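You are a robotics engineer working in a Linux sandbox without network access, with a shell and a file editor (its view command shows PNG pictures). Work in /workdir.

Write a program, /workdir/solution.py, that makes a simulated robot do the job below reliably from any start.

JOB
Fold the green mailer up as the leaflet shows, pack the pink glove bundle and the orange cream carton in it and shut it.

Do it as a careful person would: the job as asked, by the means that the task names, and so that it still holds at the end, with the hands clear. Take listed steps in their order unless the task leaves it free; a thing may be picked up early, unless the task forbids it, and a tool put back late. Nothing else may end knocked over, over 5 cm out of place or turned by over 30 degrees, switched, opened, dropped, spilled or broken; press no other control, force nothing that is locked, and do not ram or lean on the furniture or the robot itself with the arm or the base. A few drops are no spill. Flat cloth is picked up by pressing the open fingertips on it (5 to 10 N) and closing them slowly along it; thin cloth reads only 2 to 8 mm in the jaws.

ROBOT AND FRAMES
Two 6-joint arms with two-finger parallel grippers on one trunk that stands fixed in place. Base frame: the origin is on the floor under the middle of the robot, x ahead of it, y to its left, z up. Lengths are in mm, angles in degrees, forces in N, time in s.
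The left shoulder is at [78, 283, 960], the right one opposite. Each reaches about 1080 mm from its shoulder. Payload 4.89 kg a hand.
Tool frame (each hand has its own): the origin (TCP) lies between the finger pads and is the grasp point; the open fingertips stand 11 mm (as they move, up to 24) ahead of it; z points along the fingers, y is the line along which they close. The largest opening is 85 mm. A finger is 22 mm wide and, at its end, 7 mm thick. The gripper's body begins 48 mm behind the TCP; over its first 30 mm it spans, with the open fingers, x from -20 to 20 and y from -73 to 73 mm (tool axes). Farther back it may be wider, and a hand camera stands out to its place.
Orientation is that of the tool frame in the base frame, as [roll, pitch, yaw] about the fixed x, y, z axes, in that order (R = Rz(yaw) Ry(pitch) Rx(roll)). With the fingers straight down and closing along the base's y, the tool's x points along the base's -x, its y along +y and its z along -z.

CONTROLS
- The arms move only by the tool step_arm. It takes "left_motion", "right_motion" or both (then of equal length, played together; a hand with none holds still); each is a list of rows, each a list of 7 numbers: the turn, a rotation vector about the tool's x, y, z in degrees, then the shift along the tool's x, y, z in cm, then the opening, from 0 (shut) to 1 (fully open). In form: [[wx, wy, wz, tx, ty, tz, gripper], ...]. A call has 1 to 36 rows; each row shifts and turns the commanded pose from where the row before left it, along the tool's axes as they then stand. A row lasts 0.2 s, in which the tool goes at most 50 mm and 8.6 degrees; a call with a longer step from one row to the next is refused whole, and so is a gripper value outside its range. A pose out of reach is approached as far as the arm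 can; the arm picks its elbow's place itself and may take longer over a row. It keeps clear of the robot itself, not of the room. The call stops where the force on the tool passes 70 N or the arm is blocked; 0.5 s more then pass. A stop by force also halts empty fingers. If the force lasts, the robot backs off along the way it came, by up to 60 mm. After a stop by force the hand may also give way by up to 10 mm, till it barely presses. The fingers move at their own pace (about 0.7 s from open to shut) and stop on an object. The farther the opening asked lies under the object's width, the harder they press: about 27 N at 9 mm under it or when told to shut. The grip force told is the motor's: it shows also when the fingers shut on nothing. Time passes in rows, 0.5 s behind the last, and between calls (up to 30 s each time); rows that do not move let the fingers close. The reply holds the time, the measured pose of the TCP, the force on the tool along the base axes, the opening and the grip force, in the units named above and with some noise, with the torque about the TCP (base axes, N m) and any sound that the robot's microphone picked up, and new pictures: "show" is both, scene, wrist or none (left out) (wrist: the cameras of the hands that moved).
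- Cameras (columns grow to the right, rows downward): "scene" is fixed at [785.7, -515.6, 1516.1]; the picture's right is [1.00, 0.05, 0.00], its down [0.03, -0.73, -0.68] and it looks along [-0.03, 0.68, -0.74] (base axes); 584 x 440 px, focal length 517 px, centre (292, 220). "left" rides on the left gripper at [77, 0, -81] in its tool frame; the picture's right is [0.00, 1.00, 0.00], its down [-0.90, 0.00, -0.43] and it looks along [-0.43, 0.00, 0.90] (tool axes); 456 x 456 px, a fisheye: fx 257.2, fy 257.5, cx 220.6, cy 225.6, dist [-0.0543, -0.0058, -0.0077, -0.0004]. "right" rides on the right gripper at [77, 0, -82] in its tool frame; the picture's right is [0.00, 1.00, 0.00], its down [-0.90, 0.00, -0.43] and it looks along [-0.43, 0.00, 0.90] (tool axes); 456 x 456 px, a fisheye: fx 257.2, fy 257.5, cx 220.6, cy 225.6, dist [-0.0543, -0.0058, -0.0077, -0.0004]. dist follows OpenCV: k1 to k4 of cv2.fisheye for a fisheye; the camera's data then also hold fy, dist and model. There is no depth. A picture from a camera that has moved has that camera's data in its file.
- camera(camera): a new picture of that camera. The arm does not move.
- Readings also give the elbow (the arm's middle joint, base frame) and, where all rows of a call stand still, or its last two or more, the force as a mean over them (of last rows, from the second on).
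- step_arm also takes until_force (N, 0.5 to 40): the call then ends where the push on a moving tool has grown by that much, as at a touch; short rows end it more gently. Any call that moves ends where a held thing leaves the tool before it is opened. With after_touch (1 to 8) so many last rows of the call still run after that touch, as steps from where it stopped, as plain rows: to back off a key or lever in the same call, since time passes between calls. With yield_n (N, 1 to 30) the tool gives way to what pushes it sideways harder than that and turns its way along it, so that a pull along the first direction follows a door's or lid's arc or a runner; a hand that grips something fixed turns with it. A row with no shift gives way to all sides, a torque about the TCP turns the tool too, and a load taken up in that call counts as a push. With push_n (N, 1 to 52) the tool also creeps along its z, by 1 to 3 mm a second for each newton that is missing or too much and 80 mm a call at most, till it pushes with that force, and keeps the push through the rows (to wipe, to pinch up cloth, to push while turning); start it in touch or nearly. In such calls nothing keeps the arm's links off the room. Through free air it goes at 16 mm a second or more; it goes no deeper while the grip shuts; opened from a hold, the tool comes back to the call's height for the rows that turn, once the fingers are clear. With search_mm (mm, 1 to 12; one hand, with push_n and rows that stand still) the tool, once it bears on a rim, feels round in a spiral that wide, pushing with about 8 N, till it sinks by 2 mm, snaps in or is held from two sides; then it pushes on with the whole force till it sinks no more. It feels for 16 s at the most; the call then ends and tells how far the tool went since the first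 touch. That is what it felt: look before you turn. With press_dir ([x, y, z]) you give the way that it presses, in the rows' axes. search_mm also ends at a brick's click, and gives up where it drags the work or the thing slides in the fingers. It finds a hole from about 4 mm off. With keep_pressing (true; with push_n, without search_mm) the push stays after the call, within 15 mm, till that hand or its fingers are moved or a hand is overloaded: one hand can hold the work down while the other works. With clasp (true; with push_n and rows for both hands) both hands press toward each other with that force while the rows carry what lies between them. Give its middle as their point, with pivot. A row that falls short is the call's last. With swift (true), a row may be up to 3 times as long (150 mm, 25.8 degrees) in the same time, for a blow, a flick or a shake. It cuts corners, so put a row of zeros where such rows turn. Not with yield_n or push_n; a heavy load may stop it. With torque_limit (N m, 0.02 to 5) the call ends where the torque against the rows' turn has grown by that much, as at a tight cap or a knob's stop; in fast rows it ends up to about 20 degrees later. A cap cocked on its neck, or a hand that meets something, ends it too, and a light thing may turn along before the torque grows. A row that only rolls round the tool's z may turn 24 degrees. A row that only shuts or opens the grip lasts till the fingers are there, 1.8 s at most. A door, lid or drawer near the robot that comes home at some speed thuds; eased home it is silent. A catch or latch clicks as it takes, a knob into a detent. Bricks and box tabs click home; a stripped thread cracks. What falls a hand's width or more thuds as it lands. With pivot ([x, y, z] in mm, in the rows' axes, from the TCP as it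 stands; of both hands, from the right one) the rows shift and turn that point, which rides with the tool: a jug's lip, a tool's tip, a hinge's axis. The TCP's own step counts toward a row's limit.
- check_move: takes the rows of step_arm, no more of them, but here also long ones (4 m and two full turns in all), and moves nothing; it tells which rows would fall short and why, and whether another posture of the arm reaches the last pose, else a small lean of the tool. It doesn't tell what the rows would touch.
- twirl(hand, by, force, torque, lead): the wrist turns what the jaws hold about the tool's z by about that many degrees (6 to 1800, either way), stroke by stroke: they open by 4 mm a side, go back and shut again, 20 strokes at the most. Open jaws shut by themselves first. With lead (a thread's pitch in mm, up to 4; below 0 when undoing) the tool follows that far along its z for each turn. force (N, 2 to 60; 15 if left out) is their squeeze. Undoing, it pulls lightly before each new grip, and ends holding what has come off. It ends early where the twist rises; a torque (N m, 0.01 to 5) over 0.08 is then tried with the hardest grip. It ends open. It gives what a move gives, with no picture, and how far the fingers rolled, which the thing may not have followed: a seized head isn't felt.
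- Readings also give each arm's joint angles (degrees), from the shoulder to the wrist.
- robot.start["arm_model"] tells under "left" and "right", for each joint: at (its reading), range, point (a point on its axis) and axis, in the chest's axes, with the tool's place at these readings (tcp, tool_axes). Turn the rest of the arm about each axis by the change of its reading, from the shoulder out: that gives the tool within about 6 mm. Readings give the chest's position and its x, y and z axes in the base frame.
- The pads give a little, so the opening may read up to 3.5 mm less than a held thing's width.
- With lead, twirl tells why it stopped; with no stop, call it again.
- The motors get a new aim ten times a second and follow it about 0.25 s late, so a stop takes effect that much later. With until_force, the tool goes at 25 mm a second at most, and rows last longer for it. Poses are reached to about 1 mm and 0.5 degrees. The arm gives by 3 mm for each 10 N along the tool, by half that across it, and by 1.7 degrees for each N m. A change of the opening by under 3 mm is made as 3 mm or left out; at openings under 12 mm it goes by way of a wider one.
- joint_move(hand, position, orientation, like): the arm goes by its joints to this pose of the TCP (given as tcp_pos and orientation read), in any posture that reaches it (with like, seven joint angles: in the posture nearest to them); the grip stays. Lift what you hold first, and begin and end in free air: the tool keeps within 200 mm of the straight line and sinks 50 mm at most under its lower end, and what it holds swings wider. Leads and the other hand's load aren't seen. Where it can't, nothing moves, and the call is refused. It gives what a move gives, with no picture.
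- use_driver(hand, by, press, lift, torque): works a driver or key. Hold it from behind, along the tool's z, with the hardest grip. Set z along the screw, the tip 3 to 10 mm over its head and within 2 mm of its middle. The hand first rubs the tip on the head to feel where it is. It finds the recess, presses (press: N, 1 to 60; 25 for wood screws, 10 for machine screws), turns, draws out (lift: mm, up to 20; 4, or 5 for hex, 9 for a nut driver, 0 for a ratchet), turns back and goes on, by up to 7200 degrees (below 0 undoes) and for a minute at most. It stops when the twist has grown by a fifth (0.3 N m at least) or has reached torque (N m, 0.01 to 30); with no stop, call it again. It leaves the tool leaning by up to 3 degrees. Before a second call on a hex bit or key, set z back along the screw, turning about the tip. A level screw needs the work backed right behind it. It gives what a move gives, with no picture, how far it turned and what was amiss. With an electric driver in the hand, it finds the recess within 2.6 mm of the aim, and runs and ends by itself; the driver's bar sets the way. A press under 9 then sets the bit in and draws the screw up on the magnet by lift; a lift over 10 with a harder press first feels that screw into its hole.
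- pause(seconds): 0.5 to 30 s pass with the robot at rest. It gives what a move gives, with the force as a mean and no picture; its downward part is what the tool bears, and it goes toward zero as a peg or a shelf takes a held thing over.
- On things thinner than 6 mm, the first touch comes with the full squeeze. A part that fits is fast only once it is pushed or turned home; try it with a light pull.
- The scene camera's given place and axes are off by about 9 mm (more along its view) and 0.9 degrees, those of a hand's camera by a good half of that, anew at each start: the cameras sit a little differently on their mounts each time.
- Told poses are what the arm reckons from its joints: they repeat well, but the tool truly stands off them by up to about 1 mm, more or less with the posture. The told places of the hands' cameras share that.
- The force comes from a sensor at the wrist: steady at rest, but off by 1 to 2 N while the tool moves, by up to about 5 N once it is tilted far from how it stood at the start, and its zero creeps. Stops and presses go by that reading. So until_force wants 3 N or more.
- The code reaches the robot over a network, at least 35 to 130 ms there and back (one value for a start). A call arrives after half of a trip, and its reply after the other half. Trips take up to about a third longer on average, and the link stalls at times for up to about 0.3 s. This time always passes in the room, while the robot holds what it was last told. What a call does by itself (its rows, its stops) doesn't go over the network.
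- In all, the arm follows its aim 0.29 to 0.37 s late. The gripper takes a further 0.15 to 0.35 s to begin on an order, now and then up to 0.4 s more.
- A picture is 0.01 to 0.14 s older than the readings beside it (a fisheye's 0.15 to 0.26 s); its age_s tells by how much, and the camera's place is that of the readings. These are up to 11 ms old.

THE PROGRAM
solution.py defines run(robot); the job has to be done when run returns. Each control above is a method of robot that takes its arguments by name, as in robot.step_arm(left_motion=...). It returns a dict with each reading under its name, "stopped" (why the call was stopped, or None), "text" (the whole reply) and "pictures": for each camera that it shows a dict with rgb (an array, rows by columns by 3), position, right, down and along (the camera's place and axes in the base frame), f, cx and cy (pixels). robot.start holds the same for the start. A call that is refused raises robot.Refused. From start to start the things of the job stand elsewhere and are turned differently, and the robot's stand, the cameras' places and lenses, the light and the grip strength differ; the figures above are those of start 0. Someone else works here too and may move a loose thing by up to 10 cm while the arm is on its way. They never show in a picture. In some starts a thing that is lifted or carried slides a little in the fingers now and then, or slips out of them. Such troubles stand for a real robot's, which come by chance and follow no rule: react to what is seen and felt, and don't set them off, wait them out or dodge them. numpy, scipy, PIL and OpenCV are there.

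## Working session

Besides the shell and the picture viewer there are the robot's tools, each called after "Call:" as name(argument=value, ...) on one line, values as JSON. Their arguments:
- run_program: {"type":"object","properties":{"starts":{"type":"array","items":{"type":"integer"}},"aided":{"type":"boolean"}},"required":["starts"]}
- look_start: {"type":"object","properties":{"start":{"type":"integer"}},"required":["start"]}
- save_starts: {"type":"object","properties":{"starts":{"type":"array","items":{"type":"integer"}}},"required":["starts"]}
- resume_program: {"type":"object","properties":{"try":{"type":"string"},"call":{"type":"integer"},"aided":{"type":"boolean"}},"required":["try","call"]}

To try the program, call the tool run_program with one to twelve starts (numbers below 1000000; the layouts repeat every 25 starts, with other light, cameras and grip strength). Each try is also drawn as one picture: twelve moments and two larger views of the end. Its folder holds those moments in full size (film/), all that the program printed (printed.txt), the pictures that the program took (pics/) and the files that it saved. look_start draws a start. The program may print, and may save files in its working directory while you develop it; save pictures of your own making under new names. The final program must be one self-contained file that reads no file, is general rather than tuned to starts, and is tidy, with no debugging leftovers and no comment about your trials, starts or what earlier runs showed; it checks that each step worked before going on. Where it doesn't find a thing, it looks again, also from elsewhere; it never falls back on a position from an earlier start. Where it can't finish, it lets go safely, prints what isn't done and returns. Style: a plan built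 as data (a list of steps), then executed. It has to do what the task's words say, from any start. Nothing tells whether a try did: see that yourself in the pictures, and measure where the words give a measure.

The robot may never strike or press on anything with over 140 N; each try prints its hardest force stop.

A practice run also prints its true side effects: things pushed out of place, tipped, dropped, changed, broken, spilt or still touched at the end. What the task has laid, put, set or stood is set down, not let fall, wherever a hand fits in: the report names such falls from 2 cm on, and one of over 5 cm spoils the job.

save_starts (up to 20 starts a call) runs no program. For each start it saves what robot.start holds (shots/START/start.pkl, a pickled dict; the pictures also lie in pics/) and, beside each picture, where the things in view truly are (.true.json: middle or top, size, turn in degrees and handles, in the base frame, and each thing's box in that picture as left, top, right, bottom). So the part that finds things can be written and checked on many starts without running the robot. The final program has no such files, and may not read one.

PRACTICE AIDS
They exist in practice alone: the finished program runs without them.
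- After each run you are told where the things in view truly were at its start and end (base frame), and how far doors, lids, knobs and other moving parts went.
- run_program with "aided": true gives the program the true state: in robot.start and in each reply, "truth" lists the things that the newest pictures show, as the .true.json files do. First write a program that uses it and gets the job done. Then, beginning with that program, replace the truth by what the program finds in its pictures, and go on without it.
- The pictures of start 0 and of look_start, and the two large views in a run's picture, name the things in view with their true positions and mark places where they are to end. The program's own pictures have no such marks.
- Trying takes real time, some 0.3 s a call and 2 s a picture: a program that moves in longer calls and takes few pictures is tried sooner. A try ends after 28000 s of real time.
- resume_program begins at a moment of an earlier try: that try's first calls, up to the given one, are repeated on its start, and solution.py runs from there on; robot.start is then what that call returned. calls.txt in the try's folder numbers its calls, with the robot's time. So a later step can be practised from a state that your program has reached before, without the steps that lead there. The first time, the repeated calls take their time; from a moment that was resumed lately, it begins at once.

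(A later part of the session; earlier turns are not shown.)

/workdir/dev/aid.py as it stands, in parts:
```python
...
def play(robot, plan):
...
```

```bash
cd /workdir; cat src/60_steps.py
```

```text
# ---------------------------------------------------------------- the steps

def survey(bench):
    """Find the blank, true up all three cameras on its outline, and find the table's edge and the tray."""
    hands = bench.hands
    whole = {"x": 40, "y": 40, "z": 40, "yaw": 5}
    views = bench.views("scene")
    state = refined(views, searched(views[0], bench.state), whole)
    middle = moved(mailer_frame(state), 30 * X)
    views = []
    for hand, s in SIDE.items():
        home = hands.aim[hand]
        way = bearing(middle - hands.arms[hand].base)
        for azimuth, lean, roll, distance in ((way, 20, 180, 330), (way, 35, 90 * s, 290), (way - 50 * s, 50, 0, 270)):
            axes = pointing(azimuth, lean, roll)
            hands.travel(hand, frame(axes, middle - axes @ (LENS + distance * GAZE)), state["z"] + 150)
            views += bench.views(hand)
        aside = frame(home[:3, :3], hands.arms[hand].base + (380, 0, 40))
        hands.travel(hand, aside, state["z"] + 200)
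    views += bench.views("scene")
    state = climbed(views[:-1], state, {"x": 12, "y": 12, "z": 12, "yaw": 2})
    state = climbed(views[-1:], state, {"scene pitch": 0.6, "scene pan": 0.6})
    for camera in ("scene", *SIDE):
        whole.update(mount_spread(camera))
    bench.state = refined(views, state, whole, (12, 8, 5, 3, 2))
    bench.note(views, ())
    if max(view.misfit(bench.state) for view in views) > 0.03:
        raise Failed("the pictures do not agree on a flat blank")
    bench.edge = table_edge(views, bench.state)
    bench.tray = tray_points(views[-1], bench.state)
    bench.near = min(SIDE, key=lambda hand: np.linalg.norm(hands.arms[hand].base - middle))


LENS = np.array([77.0, 0, -81])             # a hand's camera, in the tool's frame
GAZE = np.array([-sin(15), 0, cos(15)])     # the middle of what it sees clear of the fingers


def slide_to_edge(bench):
    """Slide the blank under two fingertips till its front wall stands out over the table's edge."""
    hands, hand = bench.hands, bench.near
    tray = moved(inverse(bench.edge), bench.tray)[:, 1]
    along = max(0, tray.max() + 270) if tray.mean() < 0 else min(0, tray.min() - 270)
    goal = bench.edge @ shift((70, along, 0))
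    tips = tips_at(np.array([10, 0, CARD]), pointing(180, 0), WIDE)
    for _ in range(4):
        bench.travel(hand, raised(bench.mailer @ tips, 110), 150, WIDE)
        bench.measure([hand])
        off = inverse(goal) @ bench.mailer
        if abs(off[0, 3]) < 12 and abs(off[1, 3]) < 30 and abs(bearing(off[:, 0])) < 12:
            return
        hands.go(hand, [raised(bench.mailer @ tips, 30), raised(bench.mailer @ tips, 4)], pace=25)
        hands.press(hand, 14, rest=6)
        say(bench, "touch", hand, hands.pose(hand)[2, 3] - (bench.mailer @ tips)[2, 3])
        hands.press(hand, 14, [goal @ inverse(bench.mailer) @ hands.aim[hand]], pace=8, swing=3)
        say(bench, "dragged", hand)
        bench.lift_off(hand, 40)
        bench.state.update(x=goal[0, 3], y=goal[1, 3], yaw=bearing(goal[:, 0]))
    raise Failed("the blank does not slide to the table's edge")


def raise_front_wall(bench):
    """Push the front wall up from below and well past upright, since the crease springs back."""
    hands, holder, hand = bench.hands, bench.near, OTHER[bench.near]
    s = SIDE[hand]
    bench.hold_down(holder, (15, -s * 35, CARD), bench.from_side(holder, 30), 30)
    way = wrapped(bearing(bench.mailer[:3, 3] - hands.arms[hand].base) - bench.state["yaw"])
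    axes = pointing(bench.state["yaw"] + np.clip(way, -40, 40), 45, -90 * s)

    def pushing(angle):
        return bench.against("front wall", (-106, s * 35), axes, {"front wall": angle})

    under = raised(pushing(0), -22)
    outside = shift(-45 * bench.mailer[:3, 0]) @ under
    bench.travel(hand, outside, 100, 0)
    hands.go(hand, [under, *map(pushing, steps(-8, 134, 8))], pace=9, rest=2)
    say(bench, "front", hand)
    bench.robot.pause(seconds=30)
    hands.go(hand, [*map(pushing, steps(134, 60, 12))], pace=14)
    hands.go(hand, [raised(backed(hands.aim[hand], 100), 40)])
    bench.lift_off(holder)
    bench.watch(holder)
    bench.measure(SIDE, "front wall")
    if bench.state["front wall"] < 65:
        raise Failed("the front wall does not stand")


def slide_to(bench, hand, x, y, yaw):
    """Slide the pinched mailer over the table."""
    start = bench.mailer
    held = inverse(start) @ bench.carrying(hand)
    bench.state.update(x=x, y=y, yaw=yaw)
    path = [raised(pose @ held, 3) for pose in subdivided([[start, bench.mailer]], 20, 5)[0]]
    bench.hands.go(hand, path + [bench.mailer @ held], pace=20)


def work_spot(bench, inset):
    """The place and turn of the mailer, clear of the tray and the edge, that both hands reach best."""
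    rims = np.vstack([moved(inverse(bench.mailer) @ pose, PANELS[name].rim)
                      for name, pose in panel_frames(bench.state).items()])[::3]
    bases = [arm.base for arm in bench.hands.arms.values()]
    spots = [moved(bench.edge, (inset, along, 0)) for along in range(-300, 301, 10)]
    tray_side = np.sign(moved(inverse(bench.edge), bench.tray)[:, 1].mean())
    best = None
    for spot in spots[::int(tray_side)]:
        yaw = 0.0
        points = moved(frame(spin(Z, yaw), spot), rims)
        if np.linalg.norm(points[:, None, :2] - bench.tray[:, :2], axis=2).min() < 35:
            break
        reach = max(np.linalg.norm(spot - base) for base in bases)
        if best is None or reach < best[0]:
            best = (reach, spot[0], spot[1], yaw)
    if best is None:
        raise Failed("there is no room to work")
    return best[1:]


def slip_under(bench, hand, point, axes, roll, opening=0):
    """Tip the pinched mailer sideways, lay the free fingertips under its raised side and let it down on them."""
    hands, holder, s = bench.hands, OTHER[hand], SIDE[hand]
    under = tips_on(moved(bench.mailer, (*point, 8)), Z, axes, opening)
    bench.travel(hand, shift(s * 45 * bench.mailer[:3, 1]) @ under, 130, opening)
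    level = hands.aim[holder]
    far_end = moved(bench.mailer, (0, -s * (218 if bench.state[f"{holder} outer wall"] < 45 else 90), 0))
    tipping = [turn(bench.mailer[:3, 0], s * angle, far_end) @ level for angle in steps(0, roll, 2)]
    hands.go(holder, tipping)
    say(bench, "tipped", holder, look=hand)
    hands.go(hand, [under], pace=15)
    hands.go(holder, [*tipping[::-1], level])


def raise_back_wall(bench):
    """Push the lid up from below while the floor is held, then take it and bend the back wall well over."""
    holder = "right" if moved(inverse(bench.edge), bench.tray)[:, 1].mean() < 0 else "left"
    hands, hand = bench.hands, OTHER[holder]
    s = SIDE[hand]
    bench.pinch(holder, "front wall")
    slide_to(bench, holder, *work_spot(bench, 130))
    bench.measure(SIDE, "front wall")

    axes = bench.from_side(hand, 66, 0)

    def pushing(angle, opening=50):
        return bench.against("lid", (186, s * 110), axes, {"back wall": angle}, opening, X)

    slip_under(bench, hand, (157, s * 110), axes, 11, 50)   # one finger under the wing, one in the gap before it
    bench.let_go(holder)
    say(bench, "propped", hand, look=hand)
    bench.hold_down(holder, (-12, 0, CARD), bench.from_side(holder, 24, 120, 30), 25)
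    hands.go(hand, [*map(pushing, steps(10, 30, 5))], pace=15, rest=1)
    say(bench, "back 30", hand, look=hand)
    hands.go(hand, [*map(pushing, steps(30, 88, 5))], pace=15)
    hands.go(hand, [pushing(88, 16)], 16, pace=6, rest=2)
    say(bench, "back 90", hand, look=hand)
    bench.state["back wall"] = 90
    bench.pinch(hand, "lid", approach=False)
    bench.lift_off(holder)
    bench.watch(holder)
    for angle in (90, 120, 137):
        bench.bend(hand, {"back wall": angle}, rest=1)
        say(bench, f"back {angle}", hand, look=holder)
    bench.robot.pause(seconds=30)
    bench.bend(hand, {"back wall": 87})
    bench.measure(SIDE, "front wall", "back wall")


def fold_in(bench, hand, flap, handle, x):
    """Push an ear or a wing round and well past square, while the other hand holds what it hangs on."""
    hands, s, name = bench.hands, SIDE[hand], f"{hand} {flap}"
    bench.hold_upright(OTHER[hand], handle)
    point = (x, PANELS[name].crease[1] + s * 36)

    def pushing(angle):
        axes = bench.from_side(hand, 57, slant=np.interp(angle, (0, 70), (0, 28)) * (x > 0))
        return bench.against(name, point, axes, {name: angle})

    bench.travel(hand, shift(s * 60 * bench.mailer[:3, 1]) @ pushing(-15), 150, 0)
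    hands.go(hand, [pushing(-15), *map(pushing, steps(-15, 160, 10))], pace=12, rest=2)
    say(bench, f"{name} pushed", hand, look=hand)
    bench.robot.pause(seconds=10)
    hands.go(hand, [*map(pushing, steps(160, 70, 15)), backed(pushing(70), 100)], pace=20)
    bench.watch(hand)
    bench.state[name] = 90
    bench.measure(SIDE, name)


def roll_side(bench, hand):
    """Raise a side wall from below, push its inner half over the ears and press its tabs into the floor."""
    hands, s = bench.hands, SIDE[hand]
    outer, top, inner = (f"{hand} {name}" for name in ("outer wall", "wall top", "inner wall"))
    bench.hold_upright(OTHER[hand], "lid")

    def raising(angle):
        axes = bench.from_side(hand, np.interp(angle, (10, 65), (55, 0)))
        end = (np.interp(angle, (45, 65), (-32, -15)), s * 218.6, 0)
        rim = moved(panel_frames({**bench.state, outer: angle})[inner], end)
        return tips_at(rim + axes @ (0, s * FINGER[1], 19), axes)

    def rolling(angle):
        folds = {outer: 91, top: angle / 2, inner: angle / 2}
        return bench.against(inner, (-15, s * 198), bench.from_side(hand, 0), folds, WIDE, -s * Y)

    slip_under(bench, hand, (-32, s * 198), bench.from_side(hand, 55), 9)
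    hands.go(hand, [*map(raising, steps(10, 65, 5))], pace=14, rest=1)
    hands.grip(hand, WIDE)
    astride = tips_at(moved(bench.mailer, (-15, s * 85, 38)), bench.from_side(hand, 0), WIDE)
    hands.go(hand, [*map(rolling, steps(-10, 100, 10)), astride], pace=8, rest=1)
    hands.grip(hand, 0)
    say(bench, "squeeze", hand, look=hand)
    snug = hands.width(hand) + 0.6
    hands.grip(hand, 16)
    leaning = tips_at(moved(bench.mailer, (34, s * 85, 30)), pointing(bench.state["yaw"], 43, 180))
    hands.go(hand, [leaning], pace=8, rest=1)
    hands.grip(hand, snug)
    hands.heard = ""
    hands.press(hand, 35, rest=8)     # the palm bears on the wall's top, the jaws guide it
    say(bench, "pressed", hand, look=hand)
    hands.grip(hand, 30)
    bench.lift_off(hand)
    if "click" not in hands.heard:
        raise Failed(f"the tabs of the {hand} wall did not click home")
    bench.state.update({outer: 90, top: 90, inner: 90, "front wall": 87})
    bench.watch(hand)
    bench.measure(SIDE, "front wall")


def fold_flap(bench, hand):
    """Crease the tuck flap, and lean the lid back so that a hand fits into the box."""
    hands, holder = bench.hands, OTHER[hand]
    bench.free_hands()
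    bench.measure(SIDE, "back wall", "lid")
    bench.hold_rim(holder)
    bench.pinch(hand, "tuck flap")
    for part in (0.4, 0.7, 1):
        bench.bend(hand, {"back wall": 85, "lid": -45 * part, "tuck flap": 100 * part}, rest=2)
        say(bench, "flap", hand, look=("scene", hand))
    bench.bend(hand, {"back wall": 87, "lid": -21, "tuck flap": 55})
    bench.free_hands()
    bench.lift_off(holder)
    bench.watch(holder)
    bench.measure(SIDE, "back wall", "lid", "tuck flap")


def shut_lid(bench, hand):
    """Take the lid's front fold between the open jaws, steer the flap in behind the front wall and press it home."""
    hands, holder, opening = bench.hands, OTHER[hand], 38
    bench.measure(SIDE, "back wall", "lid", "tuck flap")
    bench.hold_rim(holder)
    start = {crease: bench.state[crease] for crease in ("back wall", "lid", "tuck flap")}

    def axes(lean):
        return pointing(bench.state["yaw"], lean, -90 * SIDE[hand])

    def cradling(lid):
        share = min(1, (lid - start["lid"]) / 32)
        folds = {crease: start[crease] + share * (end - start[crease]) for crease, end in (("back wall", 90), ("tuck flap", 112))}
        return bench.against("tuck flap", (261, 0), axes(max(0, lid - 34)), {**folds, "lid": lid}, opening, -X)

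    def pressing(lid):
        lean = np.interp(lid, (68, 88), (34, 0))
        return bench.against("lid", (197, 0), axes(lean), {"back wall": 90, "lid": lid}, opening, X)

    bench.travel(hand, raised(cradling(start["lid"]), 30), 250, opening)
    l0 = start["lid"]
    for a, b in ((l0 - 3, l0 + 16), (l0 + 16, l0 + 32), (l0 + 32, 40), (40, 56), (56, 68)):
        hands.go(hand, [*map(cradling, steps(a, b, 3))], pace=8, rest=1)
        say(bench, f"lid {b:.0f}", hand, look=("scene", holder))
    for a, b in ((68, 78), (78, 88)):
        hands.go(hand, [*map(pressing, steps(a, b, 2))], pace=8, rest=1)
        say(bench, f"lid {b:.0f}", hand, look=("scene", holder))
    hands.press(hand, 10, rest=6)
    say(bench, "pressed", hand, look=("scene", holder))
    bench.lift_off(hand)
    say(bench, "free", hand, look=("scene", hand))
    bench.state.update({"back wall": 90, "lid": 90, "tuck flap": 90})
    bench.watch(hand)
    bench.lift_off(holder)
    bench.watch(holder)
    bench.robot.pause(seconds=10)
    bench.measure(SIDE, "lid")
```

```bash
cd /workdir; cat src/70_packing.py; cat dev/aid.py dev/x1.py dev/x2.py dev/build.sh
```

```text
# ---------------------------------------------------------------- packing

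TRAY_FLOOR = 4
CARRY = WALL + 18       # height of a carried thing's underside
FAR_GRASPS = ((0, 0, 0), (15, 0, 0), (30, 0, 0), (38, 0, 10), (45, 0, 20), (30, 7, 0), (45, 7, 20))


def find(bench, good, hand):
    """Look for a thing with all cameras, and if need be from above the tray and from above the box."""
    lookouts = (bench.tray.mean(axis=0), moved(bench.mailer, (0, SIDE[hand] * 40, WALL)))
    for lookout in (None, *lookouts):
        if lookout is not None:
            bench.look_at(hand, lookout)
        pose, share = max((bench.sighted(good, view) for view in bench.views("scene", *SIDE)), key=lambda seen: seen[1])
        if share > 0.4:
            return pose
    raise Failed(f"the {good.name} is not in sight")


def grasp_on(bench, hand, good, pose):
    """The most upright grasp across a thing that the hand reaches: by lean, cant and offset toward its near end."""
    way = pose[:3, 3] - bench.hands.arms[hand].base
    pose = pose if way @ pose[:3, 0] > 0 else pose @ turn(Z, 180)
    for lean, cant, offset in FAR_GRASPS:
        for roll in (180, 0)[lean > 40:]:
            axes = spin(X, np.sign(way @ pose[:3, 1]) * cant) @ pointing(0, lean, roll)
            grasp = pose @ tips_on(np.array([-offset, 0, 3 if lean else 6]), Z, axes, good.width)
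            if bench.reaches(hand, [shift(8 * unit(way)) @ raised(grasp, 45), grasp]):
                return grasp
    return None


def nudge(bench, hand, good, pose, goal, axes):
    """Slide a thing under the fingertips."""
    tips = tips_on(moved(pose, good.height * Z), Z, axes, 12)
    bench.travel(hand, raised(tips, 30), opening=12)
    bench.hands.go(hand, [raised(tips, 4)], pace=15)
    bench.hands.press(hand, 8, rest=6)
    bench.hands.press(hand, 8, [goal @ inverse(pose) @ bench.hands.aim[hand]], pace=5, swing=3)
    bench.lift_off(hand, 40)


def pick(bench, hand, good, pose):
    """Look closely, take the thing gently by its sides and lift it. Gives the tool's pose in the thing's frame."""
    hands = bench.hands
    for _ in range(5):
        grasp = grasp_on(bench, hand, good, pose)
        if grasp is None:
            way = bearing(pose[:3, 3] - hands.arms[hand].base)
            if bench.drawn and pose[2, 3] > bench.state["z"]:
                raise Failed(f"the {good.name} lies out of reach")
            goal = shift(-40 * heading(way)) @ pose
            nudge(bench, hand, good, pose, goal, pointing(way, 40, -90 * SIDE[hand]))
            bench.drawn, pose = True, goal
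            continue
        bench.travel(hand, raised(grasp, 45), opening=good.width + 24)
        seen, share = bench.sighted(good, *bench.views(hand))
        say(bench, f"close look {share:.2f}", hand, seen[:3, 3], bearing(seen[:, 0]), (inverse(seen) @ grasp)[:3, 2] * 100, look=hand)
        if share < 0.6:
            pose = find(bench, good, hand)
            continue
        settled, pose = np.linalg.norm((seen - pose)[:3, 3]) < 8, seen
        if settled and (grasp := grasp_on(bench, hand, good, pose)) is not None:
            break
    else:
        raise Failed(f"the {good.name} keeps eluding the hand")
    bench.travel(hand, raised(grasp, 30))
    if hands.go(hand, [grasp], pace=6, until_force=8):
        raise Failed(f"the fingers do not get down beside the {good.name}")
    for squeeze in (2, 5):
        hands.grip(hand, good.width - squeeze)
        say(bench, "gripped", hand, hands.reply[f"{hand}_grasp_force"])
        if hands.holds(hand):
            break
    bench.laden = hand
    hands.go(hand, [raised(grasp, 40)], pace=15, laden=True)
    if not hands.holds(hand):
        raise Failed(f"the {good.name} is not in the hand")
    return inverse(pose) @ grasp


def set_down(bench, hand, goal, spread):
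    """Lower what the hand holds till it bears, and let go of it."""
    hands = bench.hands
    hands.go(hand, [raised(goal, 25)], pace=15, laden=True)
    hands.go(hand, [raised(goal, -3)], pace=3, until_force=5, laden=True)
    say(bench, "down", hand, hands.pose(hand)[2, 3] - goal[2, 3], look=hand)
    if hands.pose(hand)[2, 3] - goal[2, 3] > 18:
        raise Failed("the way down is blocked")
    hands.grip(hand, hands.width(hand) + spread)
    bench.laden = None
    say(bench, "open", hand, look=hand)


def spare_spot(bench, hand, held, packer):
    """A free place on the table where one hand can lay down what it holds and the packer can take it upright."""
    taken = np.vstack([bench.tray, bench.rims()])[:, :2]
    spots = [moved(bench.edge, (inset, along, 0)) for inset in (70, 100, 130) for along in range(-500, 501, 20)]
    for spot in sorted(spots, key=lambda spot: np.linalg.norm(spot - bench.beside(packer, 0))):
        if np.linalg.norm(taken - spot[:2], axis=1).min() < 90 or not bench.on_table(spot):
            continue
        for yaw in range(0, 360, 30):
            goal = frame(spin(Z, yaw), spot) @ held
            again = frame(pointing(bearing(bench.hands.arms[packer].base - spot), 0), spot + 110 * Z)
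            facing = goal[:3, 2] @ unit(spot - bench.hands.arms[hand].base) >= 0.85 * np.hypot(*goal[:2, 2]) + 0.1
            if facing and bench.reaches(hand, [raised(goal, CARRY), goal]) and bench.reaches(packer, [again]):
                return goal
    raise Failed("there is no free place to lay a thing down")


def way_in(bench, hand, held, level):
    """Tool poses that bring a held thing from the front over the box and down into it, if the hand reaches them."""
    for yaw in (90, -90):
        goal = bench.mailer @ frame(spin(Z, yaw), level * Z) @ held
        above = raised(goal, CARRY - level)
        path = [shift(-80 * bench.mailer[:3, 0]) @ above, shift(-8 * bench.mailer[:3, 0]) @ above, goal]
        if goal[2, 2] < -0.999 and bench.reaches(hand, [*path, shift(10 * bench.mailer[:3, 0]) @ above]):
            return path
    return None


def carry_beside(bench, hand):
    """Bring the hand to its own side of the box, high enough to pass over the walls."""
    pose = frame(bench.hands.aim[hand][:3, :3], bench.beside(hand, CARRY + 30))
    bench.hands.travel(hand, pose, pace=25, laden=bench.laden == hand)


def pack(bench, good, level):
    """Lay a thing lengthwise in the middle of the box. A far one is first laid down nearer and taken anew."""
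    hands, hand = bench.hands, bench.tray_hand
    upright = tips_at(6 * Z, pointing(0, 0))
    packer = hand if way_in(bench, hand, upright, level) else OTHER[hand]
    pose = find(bench, good, hand)
    if not bench.in_box(pose):
        if moved(inverse(bench.mailer), pose[:3, 3])[1] * SIDE[packer] > 0:
            hand = packer
        held = pick(bench, hand, good, pose)
        carry_beside(bench, hand)
        if hand != packer or not way_in(bench, hand, held, level):
            goal = spare_spot(bench, hand, held, packer)
            hands.travel(hand, raised(goal, CARRY), pace=25, laden=True)
            set_down(bench, hand, goal, 20)
            bench.lift_off(hand, CARRY)
            if hand != packer:
                bench.watch(hand)
            held = pick(bench, packer, good, goal @ inverse(held))
            carry_beside(bench, packer)
        bench.measure([OTHER[packer]], "lid")
        if (path := way_in(bench, packer, held, level)) is None:
            raise Failed("the box is out of reach")
        hands.travel(packer, path[0], pace=25, laden=True)
        hands.go(packer, [path[1]], pace=20, laden=True)
        set_down(bench, packer, path[2], 6)
        hands.go(packer, [raised(path[2], 40), path[1], path[0]], pace=15)
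        bench.watch(packer)
        bench.measure(SIDE, "lid")
        pose = find(bench, good, packer)
    say(bench, "packed", packer, (inverse(bench.mailer) @ pose)[:3, 3], look=packer)
    if not bench.in_box(pose):
        raise Failed(f"the {good.name} is not in the box")


# ---- development overlay
import pickle, traceback
np.set_printoptions(precision=1, suppress=True, linewidth=200)
def log(*a):
    with open('log.txt', 'a') as f: print(*a, file=f)
def short(n): return ''.join(w[0] for w in n.split())
class Spy:
    def __init__(s, robot, n=0):
        s.r, s.start, s.Refused, s.n, s.seen, s.t = robot, robot.start, robot.Refused, n, {}, 0
    def __getattr__(s, name):
        def call(**k):
            if name != 'camera': s.seen = {}
            r = getattr(s.r, name)(**k); s.n += 1; s.t = r.get('t', s.t)
            if name == 'camera': s.seen.update({t['name']: t for t in r.get('truth') or []})
            for l in r['text'].split('\n'):
                if any(w in l for w in ('sound', 'heard', 'click', 'thud')): log(f'   [{s.n}] ', l[:150])
            if r.get('stopped'): log(f'   [{s.n}] stopped', r['stopped'][:110])
            return r
        return call
def truth_line(bench):
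    seen = bench.robot.seen; m = seen.get('green mailer')
    if not seen: return ''
    G = ''.join(f" {n[0]}({t['centre'][0]:.0f},{t['centre'][1]:.0f},{t['centre'][2]:.0f} y{wrapped(t['yaw'] + 90, 180):.0f} t{t.get('tilt')})" for n, t in seen.items() if n[:4] in ('pink', 'oran') and bench.state['tuck flap'])
    return G + ' TRUE ' + (f"{m['centre'][0]:.0f},{m['centre'][1]:.0f},{m['centre'][2]:.0f} y{wrapped(m['yaw'] + 90):.0f} t{m['tilt']} " if m else '') + ' '.join(f"{short(n[13:])}={t['now']:.0f}" for n, t in sorted(seen.items()) if 'now' in t and n.startswith('green') and abs(t['now']) > 1.6 and not (bench.state['left wall top'] and bench.state['right wall top'] and len(n.split()) == 5 and 'wing' not in n and abs(t['now'] - 90) < 7))
def say(bench, tag, hand, *more, look=None):
    h = bench.hands; R = bench.mailer[:3, :3].T
    if look: bench.views(*([look] if isinstance(look, str) else look))
    log(f"[{bench.robot.n}] {tag} {hand[0]} p{(inverse(bench.mailer) @ h.pose(hand))[:3, 3]} e{R @ (h.pose(hand) - h.aim[hand])[:3, 3]} F{R @ h.force(hand)} w{h.width(hand)} oF{R @ h.force(OTHER[hand])}", *more, truth_line(bench) if look else '')
def note(bench, views, folds):
    s = bench.state
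    log(f"[{bench.robot.n}] seen {s['x']:.1f},{s['y']:.1f},{s['z']:.1f} y{s['yaw']:.1f}", *[f'{short(n)}={s[n]:.1f}' for n in folds], 'misfit', *[f'{v.misfit(s):.3f}' for v in views], truth_line(bench))
    with open('fits.pkl', 'ab') as f: pickle.dump((bench.robot.n, [(v.camera, v.told) for v in views], dict(s)), f)
Bench.note = note
def snapshot(bench):
    d = {k: v for k, v in vars(bench).items() if k not in ('robot', 'hands')}
    d['hands'] = {k: v for k, v in vars(bench.hands).items() if k not in ('robot', 'arms', 'reply', 'heard')}
    d['start'] = {k: bench.robot.start[k] for k in ('arm_model', 'chest axes', 'chest position')}
    with open('snaps.pkl', 'ab') as f: pickle.dump((bench.robot.n, d), f)
SNAP = None
def play(robot, plan):
    if SNAP:
        import base64
        n, d = pickle.loads(base64.b64decode(SNAP)); robot = Spy(robot, n); robot.start = {**robot.start, **d.pop('start')}
        bench = Bench(robot); vars(bench.hands).update(d.pop('hands')); vars(bench).update(d)
    else: bench = Bench(Spy(robot))
    try:
        for step, *args in plan:
            step(bench, *args); snapshot(bench)
            log(f'== [{bench.robot.n}] t={bench.robot.t:.0f} done', step.__name__, *[a for a in args if isinstance(a, str)])
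            if step is survey: log('edge', bench.edge[:3, 3], bearing(bench.edge[:, 0]), 'n.p %.0f' % (bench.edge[:3, 3] @ bench.edge[:3, 0]), *[np.array([bench.state[k] for k in mount_spread(c)]) for c in SIDE])
    except Exception:
        log(traceback.format_exc()[-900:])
PLAN = [(survey,), (slide_to_edge,), (raise_front_wall,), (raise_back_wall,),
        (fold_in, 'right', 'back ear', 'lid', 84), (fold_in, 'left', 'front ear', 'front wall', -84),
        (fold_in, 'right', 'front ear', 'front wall', -84), (fold_in, 'left', 'back ear', 'lid', 84),
        (roll_side, 'left'), (roll_side, 'right'),
        (fold_in, 'right', 'lid wing', 'lid', 182), (fold_in, 'left', 'lid wing', 'lid corner', 182),
        (fold_flap, 'left'), (pack, GLOVES, CARD), (pack, CARTON, CARD + 18), (shut_lid, 'left')]
def run(robot):
    play(robot, PLAN)
def run(robot):
    play(robot, [(pack, GLOVES, CARD), (pack, CARTON, CARD + 18), (shut_lid, 'left')])
#!/bin/bash
# usage: build.sh [overlay...]  -> solution.py (src/* + overlays)
cd /workdir; cat src/*.py > dev/core.py; cat src/*.py "$@" > solution.py; python3 -m py_compile solution.py
```

```bash
cd /workdir; cat dev/sim.py; cat dev/snap.py dev/lg.sh dev/mont.py; ls runs/024_start14 runs/024_start14/pics | tail -30
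```

```text
"""Rough local stand-in (my own guess at the physics) for checking geometry and program logic.
usage: sim.py START [solution.py]  -> tmp/sim/START/log.txt"""
import sys,os,pickle,importlib.util; sys.path.insert(0,'/workdir/dev')
os.environ['OMP_NUM_THREADS']=os.environ['OPENBLAS_NUM_THREADS']='1'
import mujoco
from vis import *; import handmodel as hm
cv2.setNumThreads(1)
EDGE=json.load(open('/workdir/dev/edges.json')) if os.path.exists('/workdir/dev/edges.json') else {}
f=lambda v:' '.join('%.6f'%x for x in np.ravel(v)); mm=lambda v:f(np.asarray(v,float)/1000)
quat=lambda R:np.roll(Rotation.from_matrix(R).as_quat(),1)
def log(*a):
    with open('log.txt','a') as o: print(*a,file=o)
class Sim:
    class Refused(Exception): pass
    def __init__(s,n):
        s.rng=np.random.default_rng(n); n%=25
        st=pickle.load(open(f'/workdir/shots/{n}/start.pkl','rb')); T=truth(n); m=T['green mailer']; s.st=st
        ea=0 if m['centre'][1]<-150 else 45; c=np.array(m['centre']); off=EDGE.get(str(n),c@heading(ea)-140)
        s.E=frame(spin(Z,ea),c+heading(ea)*(off-c@heading(ea))); s.E[2,3]=730
        s.arms={h:Arm(st,h) for h in SIDE}; s.q={h:a.rest.copy() for h,a in s.arms.items()}
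        s.cmd={h:frame(Rotation.from_euler('xyz',st[h+'_orientation'],degrees=True).as_matrix(),st[h+'_tcp_pos']) for h in SIDE}
        s.mount={h:inverse(s.cmd[h])@View(h,st['pictures'][h]).told for h in SIDE}
        s.err={k:s.rng.normal()*v*.7 for c in ('scene',*SIDE) for k,v in mount_spread(c).items()}
        assets=''; s.len={}
        def body(name):
            nonlocal assets
            p=PANELS[name]; r=p.rim; assets+=f'<mesh name="{name}" vertex="{mm(np.vstack([r,r+CARD*Z]))}"/>'
            if p.parent:
                d=(r-p.crease)@p.outward; s.len[name]=np.ptp(r[d<.1]@p.axis)
                head=f'<body name="{name}"><joint name="{name}" pos="{mm(p.crease)}" axis="{f(p.axis)}" damping="0.004" armature="2e-5" stiffness="1" range="-100 {100 if "top" in name else 172}"/>'
            else: head=f'<body name="{name}" pos="{mm([c[0],c[1],730])}" euler="0 0 {m["yaw"]+90}"><freejoint name="floor"/>'
            return head+f'<geom name="{name}" type="mesh" mesh="{name}" density="200" friction=".3"/>'+''.join(body(k) for k,v in PANELS.items() if v.parent==name)+'</body>'
        W=body('floor'); act=''
        W+=f'<geom name="table" type="box" size=".4 .9 .015" pos="{mm(moved(s.E,(400,-200,-15)))}" euler="0 0 {ea}" friction=".3"/>'
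        a,b=T['pink glove bundle'],T['orange cream carton']; s.boxes={'tray':((110,300,4),(45,65,110)),a['name']:(a['size'],(190,90,140)),b['name']:(b['size'],(205,105,40))}
        for nme,p,yaw in (('tray',[*(np.add(a['centre'],b['centre'])/2)[:2],732],a['yaw']),(a['name'],a['centre'],a['yaw']),(b['name'],np.add(b['centre'],[0,0,.5]),b['yaw'])):
            W+=f'<body name="{nme}" pos="{mm(p)}" euler="0 0 {yaw}"><freejoint name="{nme}"/><geom name="{nme}" type="box" size="{mm(np.divide(s.boxes[nme][0],2))}" mass=".04" friction=".4"/></body>'
        for h in SIDE:
            g=lambda k,b,fr=.5:f'<geom name="{h}:{k}" type="box" pos="{mm(np.mean(b,1))}" size="{mm(np.ptp(b,axis=1)/2)}" mass=".02" friction="{fr}" contype="{2 if h=="left" else 4}" conaffinity="{5 if h=="left" else 3}"/>'
            B=hm.boxes(0); W+=f'<body name="{h}" gravcomp="1" pos="{mm(s.cmd[h][:3,3])}" quat="{f(quat(s.cmd[h][:3,:3]))}"><joint name="{h}" type="free"/><inertial pos="0 0 0" mass="1" diaginertia=".01 .01 .01"/>'+''.join(g(k,b) for k,b in B.items() if 'finger' not in k)
            for sg in (1,-1):
                W+=f'<body name="{h}{sg}" gravcomp="1"><joint name="{h}{sg}" type="slide" axis="0 {sg} 0" range="0 .0425" damping="60" armature=".2"/>'+g('finger%+d'%sg,B['finger%+d'%sg],.65)+'</body>'
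                act+=f'<position name="{h}{sg}" joint="{h}{sg}" kp="20000" forcerange="-27 27"/>'
            W+='</body>'
        eq=''.join(f'<joint joint1="{h}1" joint2="{h}-1" solref=".004 1"/>' for h in SIDE)
        ex=''.join(f'<exclude body1="{h} outer wall" body2="{h} inner wall"/>' for h in SIDE)
        s.m=M=mujoco.MjModel.from_xml_string(f'<mujoco><option timestep=".001" integrator="implicitfast" cone="elliptic" impratio="10"><flag multiccd="enable"/></option><default><geom solref=".004 1" solimp=".95 .995 .0005"/></default><asset>{assets}</asset><worldbody>{W}</worldbody><contact>{ex}</contact><equality>{eq}</equality><actuator>{act}</actuator></mujoco>')
        s.d=mujoco.MjData(M); s.w={h:85. for h in SIDE}; s.wc=dict(s.w); s.keep={}; s.top={k:0 for k in s.len}; s.extra=dict(s.top); s.t=0; s.n=0; s.latched=set(); s.sound=''
        for h in SIDE:
            j=M.joint(h); M.dof_damping[j.dofadr[0]:j.dofadr[0]+6]=[120]*3+[1.3]*3
            for sg in (1,-1): s.d.joint(f'{h}{sg}').qpos=.0425
        s.hits={}; mujoco.mj_forward(M,s.d); s.tick(10); s.start={**st,**s.reply(),'pictures':{c:s.picture(c) for c in ('scene',*SIDE)}}; s.film=[]
    def pose(s,n): b=s.d.body(n); return frame(b.xmat.reshape(3,3),b.xpos*1000)
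    def force(s,h):
        F=np.zeros(3); w=np.zeros(6); root=s.m.body(h).id; c=s.d.contact; r=s.m.body_rootid[s.m.geom_bodyid[c.geom]]
        for i in np.flatnonzero((r==root).any(1)):
            mujoco.mj_contactForce(s.m,s.d,i,w); F+=(1 if r[i,1]==root else -1)*(w[:3]@c.frame[i].reshape(3,3))
        return F
    def creases(s,hold=0):
        for k,L in s.len.items():
            j=s.m.joint(k); a=np.degrees(s.d.qpos[j.qposadr[0]])
            if k=='lid':
                s.low=min(getattr(s,'low',0),a)
                if s.low<-8 and s.top[k]<12: s.top[k]=max(a,3); j.stiffness[0]=.45; s.m.qpos_spring[j.qposadr[0]]=np.radians(.46*s.low); continue
            top=s.top[k]=max(s.top[k],a,3)
            if hold and a>top-6 and top>60: s.extra[k]+=(.07*top-s.extra[k])*(1-np.exp(-hold/12))
            rest=max(0,.61*(top-12)); stiff=np.interp(top,(3,25,60),(.17,.275,.18))*L/170/np.radians(top-rest); rest+=s.extra[k]
            if top>30: stiff*=.22+.78*np.clip((a-rest)/(top-rest),0,1)**3
            if k.split()[0] in s.latched and 'wall' in k: rest,stiff=90,3
            j.stiffness[0]=stiff; s.m.qpos_spring[j.qposadr[0]]=np.radians(rest)
        for h,sg in SIDE.items():
            p=moved(inverse(s.pose('floor'))@s.pose(h+' inner wall'),(0,sg*218.6,CARD/2))
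            if h not in s.latched and abs(sg*p[1]-81.6)<3 and p[2]<7.5 and s.force(h)[2]>15: s.latched.add(h); s.sound='sound: a click'
    def tick(s,n=1):
        M,D=s.m,s.d
        for _ in range(n):
            s.creases(); s.t+=.04
            for h in SIDE:
                if h in s.keep: s.cmd[h]=shift(s.keep[h][1]*np.clip(2*.04*(s.keep[h][0]+s.force(h)@s.keep[h][1]),-1,1))@s.cmd[h]
                if s.wc[h]!=s.w[h] or s.t<.1:
                    s.wc[h]+=np.clip(s.w[h]-s.wc[h],-5,5)
                    for k,b in hm.boxes(max(s.wc[h],s.width(h)-5)).items():
                        if 'finger' in k: M.body(h+k[6:].lstrip('+')).pos[2]=(b[2][1]-hm.ahead(0))/1000
                        else: g=M.geom(f'{h}:{k}'); g.pos=np.mean(b,1)/1000; g.size=np.ptp(b,axis=1)/2000
                    for sg in (1,-1): D.actuator(f'{h}{sg}').ctrl=s.wc[h]/2000
            M.opt.disableflags|=int(mujoco.mjtDisableBit.mjDSBL_MIDPHASE)
            for _ in range(4):
                for h in SIDE:
                    P=s.pose(h); D.body(h).xfrc_applied=np.r_[3.3*(s.cmd[h]-P)[:3,3],34*cv2.Rodrigues(s.cmd[h][:3,:3]@P[:3,:3].T)[0].ravel()]
                mujoco.mj_step(M,D,10)
            for a,b in {tuple(g) for g in D.contact.geom.tolist()}:
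                a,b=sorted((M.geom(a).name,M.geom(b).name),key=lambda x:':' not in x)
                if (':' in a and ('finger' not in a or ':' in b or b in('table','tray'))) or ('tray' in (a,b) and (a in PANELS or b in PANELS)): s.hits[a.rstrip('+-0123')+'~'+b]=1
    def width(s,h): return float(s.d.joint(h+'1').qpos[0]+s.d.joint(h+'-1').qpos[0])*1000
    def reply(s,stopped=None):
        r={'stopped':stopped,'text':s.sound,'t':s.t,'pictures':{}}; s.sound=''; s.n+=1
        for h in SIDE:
            P=s.pose(h); r.update({h+'_tcp_pos':P[:3,3].tolist(),h+'_orientation':Rotation.from_matrix(P[:3,:3]).as_euler('xyz',degrees=True).tolist(),h+'_ft_force':s.force(h).tolist(),h+'_moment':[0,0,0],h+'_grasp_force':round(abs(float(s.d.actuator(h+'1').force[0])),1),h+'_grip_width':round(s.width(h),1),h+'_joint angles':np.insert(s.q[h],2,0).tolist()})
        if s.hits: log(f'   !! [{s.n-1}] HIT',*s.hits); s.hits={}
        return r
    def step_arm(s,left_motion=None,right_motion=None,until_force=None,push_n=None,press_dir=(0,0,1),keep_pressing=False,show=None):
        R={h:np.array(m) for h,m in (('left',left_motion),('right',right_motion)) if m is not None}; stopped=None; F0={h:s.force(h) for h in R}
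        for h,r in R.items():
            assert 1<=len(r)<=36 and np.linalg.norm(r[:,3:6],axis=1).max()<=5 and np.linalg.norm(r[:,:3],axis=1).max()<=8.6 and 0<=r[:,6].min() and r[:,6].max()<=1
            s.keep.pop(h,None)
            if push_n: s.keep[h]=(push_n,s.cmd[h][:3,:3]@press_dir)
        for i in range(len(r)):
            k=max(5,int(max(np.linalg.norm(R[h][i,3:6]) for h in R)*10)) if until_force else 5
            D={h:frame(spin(R[h][i,:3],1),R[h][i,3:6]*10) for h in R}
            for h in R:
                s.w[h]=R[h][i,6]*85; q=s.arms[h].follow(s.q[h],[s.cmd[h],s.cmd[h]@D[h]],0)
                if q is None: s.hits[f'{h}:OUT-OF-REACH']=1
                else: s.q[h]=q
                if not R[h][i,:6].any(): k=max(k,int(abs(s.w[h]-s.wc[h])/5)+1)
            P={h:s.arms[h].forward(s.q[h])[1] for h in SIDE}; P={h:np.vstack([np.linspace(p[j],p[j+1],6) for j in (2,3,4)]) for h,p in P.items()}
            if np.linalg.norm(P['left'][:,None]-P['right'],axis=2).min()<130: s.hits['ARMS-NEAR']=1
            for h,p in P.items():
                if p[:,2].min()<800: s.hits[h+':WRIST-LOW']=1
                if ((p[:,0]<150)&(abs(p[:,1])<480)&(p[:,2]<1030)).any(): s.hits[h+':CHEST']=1
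            for j in range(k):
                for h in R: s.cmd[h]=s.cmd[h]@inverse(blend(np.eye(4),D[h],j/k))@blend(np.eye(4),D[h],(j+1)/k)
                s.tick()
                if any(np.linalg.norm(s.force(h))>70 for h in SIDE): stopped='force over 70 N'
                if until_force and any(np.linalg.norm(s.force(h)-F0[h])>until_force for h in R): stopped='touch'
                if stopped: break
            if stopped: break
        if stopped:
            for h in SIDE:
                if h not in s.keep: s.cmd[h]=s.pose(h)
        s.tick(8)
        if not keep_pressing:
            for h in R: s.keep.pop(h,None)
        return s.reply(stopped)
    def pause(s,seconds): s.creases(seconds); s.t+=seconds; s.tick(3); return s.reply()
    def picture(s,c):
        p=dict(s.st['pictures'][c])
        if c!='scene': T=s.pose(c)@s.mount[c]; p.update(position=T[:3,3],right=T[:3,0],down=T[:3,1],along=T[:3,2])
        v=View(c,p); eye=v.pose(s.err)[:3,3]; k=3; im=np.full((v.rgb.shape[0]*k,v.rgb.shape[1]*k,3),(100,98,82),np.uint8); polys=[]
        def dense(P,n=6): return np.vstack([np.linspace(a,b,n,endpoint=False) for a,b in zip(P,np.roll(P,-1,0))])
        def draw(P,col): cv2.fillPoly(im,[np.round(((v.project(s.err,P)+.5)*k-.5)*16).astype(np.int32)],[int(x) for x in col],shift=4)
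        def box(T,b,col): C=moved(T,hm.corners(b)); return [(dense(C[list(q)]),col) for q in ((0,1,3,2),(4,5,7,6),(0,1,5,4),(2,3,7,6),(0,2,6,4),(1,3,7,5))]
        draw(dense(moved(s.E,[(0,-1100,0),(800,-1100,0),(800,600,0),(0,600,0)]),80),(155,125,85))
        for n,(size,col) in s.boxes.items():
            B=box(s.pose(n),[(-x/2,x/2) for x in size],col)
            if n=='tray': [draw(*b) for b in B]
            else: polys+=B
        for n,P in PANELS.items():
            T=s.pose(n); B=[(moved(T,P.rim+Z*z),np.array((62,100,72))*(.6+.4*abs(T[2,2]))) for z in np.linspace(0,CARD,5)]
            if B[0][0][:,2].max()<735: [draw(*b) for b in B]
            else: polys+=B
        for h in SIDE:
            for n,b in hm.boxes(s.width(h)).items():
                if h!=c or n[:3] in('fin','knu'): polys+=box(s.pose(h),b,(30,30,30))
        for P,col in sorted(polys,key=lambda q:-np.linalg.norm(q[0].mean(0)-eye)): draw(P,col)
        im=cv2.GaussianBlur(cv2.resize(im,None,fx=1/k,fy=1/k,interpolation=cv2.INTER_AREA),(0,0),.6)
        p['rgb']=np.clip(im+s.rng.normal(0,2,im.shape),0,255).astype(np.uint8); return p
    def truth(s):
        def thing(n,b): T=s.pose(b); return {'name':n,'centre':T[:3,3].round(),'yaw':bearing(T[:,0])-(90 if b=='floor' else 0),'tilt':round(np.degrees(np.arccos(min(1,T[2,2]))))}
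        return [thing('green mailer','floor')]+[thing(n,n) for n in s.boxes]+[{'name':'green mailer '+k,'now':np.degrees(s.d.joint(k).qpos[0])} for k in s.len]
    def camera(s,camera):
        r=s.reply(); r['pictures']={camera:s.picture(camera)}; r['truth']=s.truth(); Image.fromarray(r['pictures'][camera]['rgb']).save(f'{s.n-1:03d}_{camera}.png'); return r
if __name__=='__main__':
    n=int(sys.argv[1]); path=os.path.abspath(sys.argv[2] if len(sys.argv)>2 else '/workdir/solution.py'); d=f'/workdir/tmp/sim/{n}'; os.system(f'rm -rf {d}; mkdir -p {d}'); os.chdir(d)
    spec=importlib.util.spec_from_file_location('sol',path); sol=importlib.util.module_from_spec(spec); spec.loader.exec_module(sol)
    sol.run(Sim(n))
import sys,pickle,base64; sys.path.insert(0,'/workdir/dev')
from fits import records
R=records(sys.argv[1]+'/snaps.pkl'); r=[x for x in R if x[0]==int(sys.argv[2])][-1]
open('/workdir/tmp/snap.py','w').write('SNAP=%r\n'%base64.b64encode(pickle.dumps(r)))
#!/bin/bash
# compact log: lg.sh FILE
sed 's/  */ /g; s/\[ /[/g; s/ \]/]/g; s/TRUE [0-9,-]* /T /' "$1" | cut -c1-230
import sys,glob
from PIL import Image,ImageDraw
# usage: mont.py out cols scale [crop l,t,r,b|-] files...
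out,cols,sc,crop=sys.argv[1],int(sys.argv[2]),float(sys.argv[3]),sys.argv[4]
ims=[]
for f in sys.argv[5:]:
    im=Image.open(f).convert('RGB')
    if crop!='-' and im.size[0]!=im.size[1]: im=im.crop(tuple(map(int,crop.split(','))));k=sc
    else: k=sc if crop=='-' else 1
    im=im.resize((int(im.size[0]*k),int(im.size[1]*k)),Image.LANCZOS)
    ImageDraw.Draw(im).text((2,2),f.split('/')[-1],fill=(255,255,0)); ims.append(im)
w=max(i.size[0] for i in ims);h=max(i.size[1] for i in ims)
M=Image.new('RGB',(w*min(cols,len(ims)),h*((len(ims)+cols-1)//cols)))
for i,im in enumerate(ims): M.paste(im,(w*(i%cols),h*(i//cols)))
M.save(out)
404_right.json
404_right.png
412_scene.json
412_scene.png
413_left.json
413_left.png
418_right.json
418_right.png
420_right.json
420_right.png
423_scene.json
423_scene.png
424_left.json
424_left.png
425_right.json
425_right.png
426_scene.json
426_scene.png
427_left.json
427_left.png
428_right.json
428_right.png
429_right.json
429_right.png
430_scene.json
430_scene.png
431_left.json
431_left.png
432_right.json
432_right.png
```

View /workdir/start0/pics/000_scene.png

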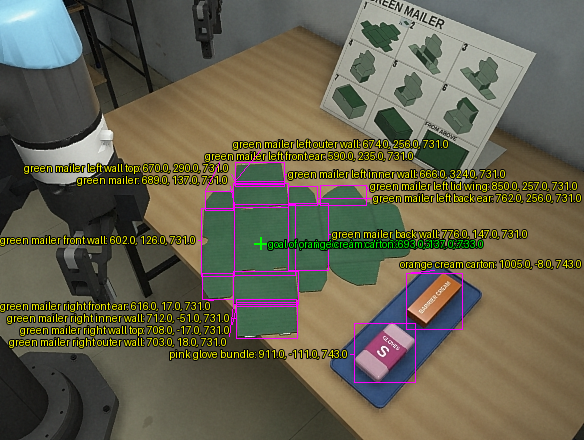

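```bash
cd /workdir; dev/lg.sh runs/024_start14/log.txt | tail -22; ls runs/024_start14 runs/024_start14/film; tail -12 runs/024_start14/calls.txt | cut -c1-200; python3 dev/mont.py tmp/m.png 3 1 - runs/024_start14/pics/43[012]_*.png
```

```text
 [373] stopped stopped in row 10 (right hand): the force on the tool changed by as much as was asked; the commanded pose now 
[374] down r p[0.3 0. 51.1] e[0. 0. 0.] F[0.5 -0.4 0.3] w38.9 oF[1.9 -2.1 1.7] 1.7558505329890295 p(649,159,742 y-90 t0) o(650,159,761 y-90 t0) T y0 t0 bw=89 fw=89 l=-20
[376] open r p[0.3 0. 51.1] e[0. 0. 0.] F[-0.1 -0.3 0.1] w45.4 oF[1.7 -1.7 1.6] p(649,159,742 y-90 t0) o(650,159,760 y-90 t0) T y0 t0 bw=89 fw=89 l=-20
[381] seen 649.0,159.6,730.1 y0.6 l=-15.8 misfit 0.010 0.017 0.026 p(649,159,742 y-90 t0) o(650,159,760 y-90 t0) T y0 t0 llw=92 rlw=93 tf=50
[385] packed r p[-8.9 -169.9 170.9] e[0.6 0.4 0.9] F[-3.6 1.5 2.3] w85.3 oF[1.6 -1.8 1.7] [1.4 -22.3 0.] p(649,159,742 y-90 t0) o(650,159,760 y-90 t0) T y0 t0 llw=92 rlw=93 tf=50
== [385] t=679 done pack
[388] seen 649.0,159.6,730.1 y0.5 bw=86.4 l=-15.4 tf=49.5 misfit 0.010 0.019 0.025 p(649,159,742 y-90 t0) o(650,159,760 y-90 t0) T y0 t0 llw=92 rlw=93 tf=50
[391] holding r p[-7.4 -105.3 67.] e[0. 0. 0.] F[-4.2 1.1 2.9] w60.5 oF[2. -1.8 1.7] [0.6 0. -14.5] 
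Traceback (most recent call last):
 File "solution.py", line 1276, in play
 step(bench, *args); snapshot(bench)
 ~~~~^^^^^^^^^^^^^^
 File "solution.py", line 1032, in shut_lid
 bench.hold_rim(holder)
 ~~~~~~~~~~~~~~^^^^^^^^
 File "solution.py", line 722, in hold_rim
 self.hold_down(hand, (-8, SIDE[hand] * 87, WALL + CARD), self.from_side(hand, 74, 0), 20, 60)
 ~~~~~~~~~~~~~~^^^^^^^^^^^^^^^^^^^^^^^^^^^^^^^^^^^^^^^^^^^^^^^^^^^^^^^^^^^^^^^^^^^^^^^^^^^^^^^
 File "solution.py", line 718, in hold_down
 raise Failed("the mailer is not held down")
<run_path>.Failed: the mailer is not held down

runs/024_start14:
calls.txt
film
film.png
fits.pkl
log.txt
pics
printed.txt
snaps.pkl
solution.py

runs/024_start14/film:
00_410s.png
01_459s.png
02_491s.png
03_550s.png
04_580s.png
05_597s.png
06_616s.png
07_617s.png
08_650s.png
09_679s.png
10_679s.png
11_685s.png
380 679.0 s camera
381 679.0 s camera
382 679.3 s camera
383 679.3 s camera
384 679.4 s camera
385 679.5 s camera
386 679.5 s camera
387 679.6 s camera
388 679.7 s camera
389 682.0 s step_arm
390 683.4 s step_arm
391 685.3 s step_arm
```

View /workdir/tmp/m.png

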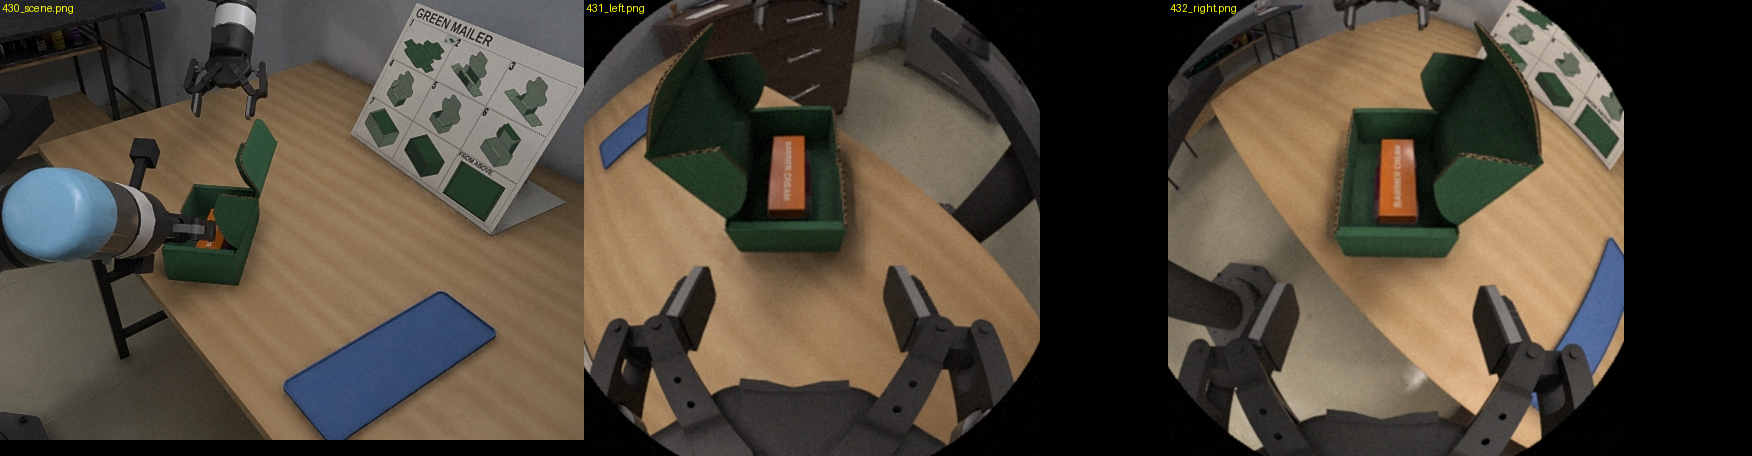

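```bash
cd /workdir; cp -r src bak/src_ctx4; sed -i 's/(-8, SIDE\[hand\] \* 87, WALL + CARD), self.from_side(hand, 74, 0)/(-8, SIDE[hand] * 83.5, WALL + CARD), self.from_side(hand, 75, 0)/' src/50_bench.py
cat > dev/x2.py <<'E'
def run(robot):
    play(robot, [(shut_lid, 'left')])
E
python3 dev/snap.py runs/024_start14 385; dev/build.sh dev/aid.py tmp/snap.py dev/x2.py; echo ok
```

```text
ok
```

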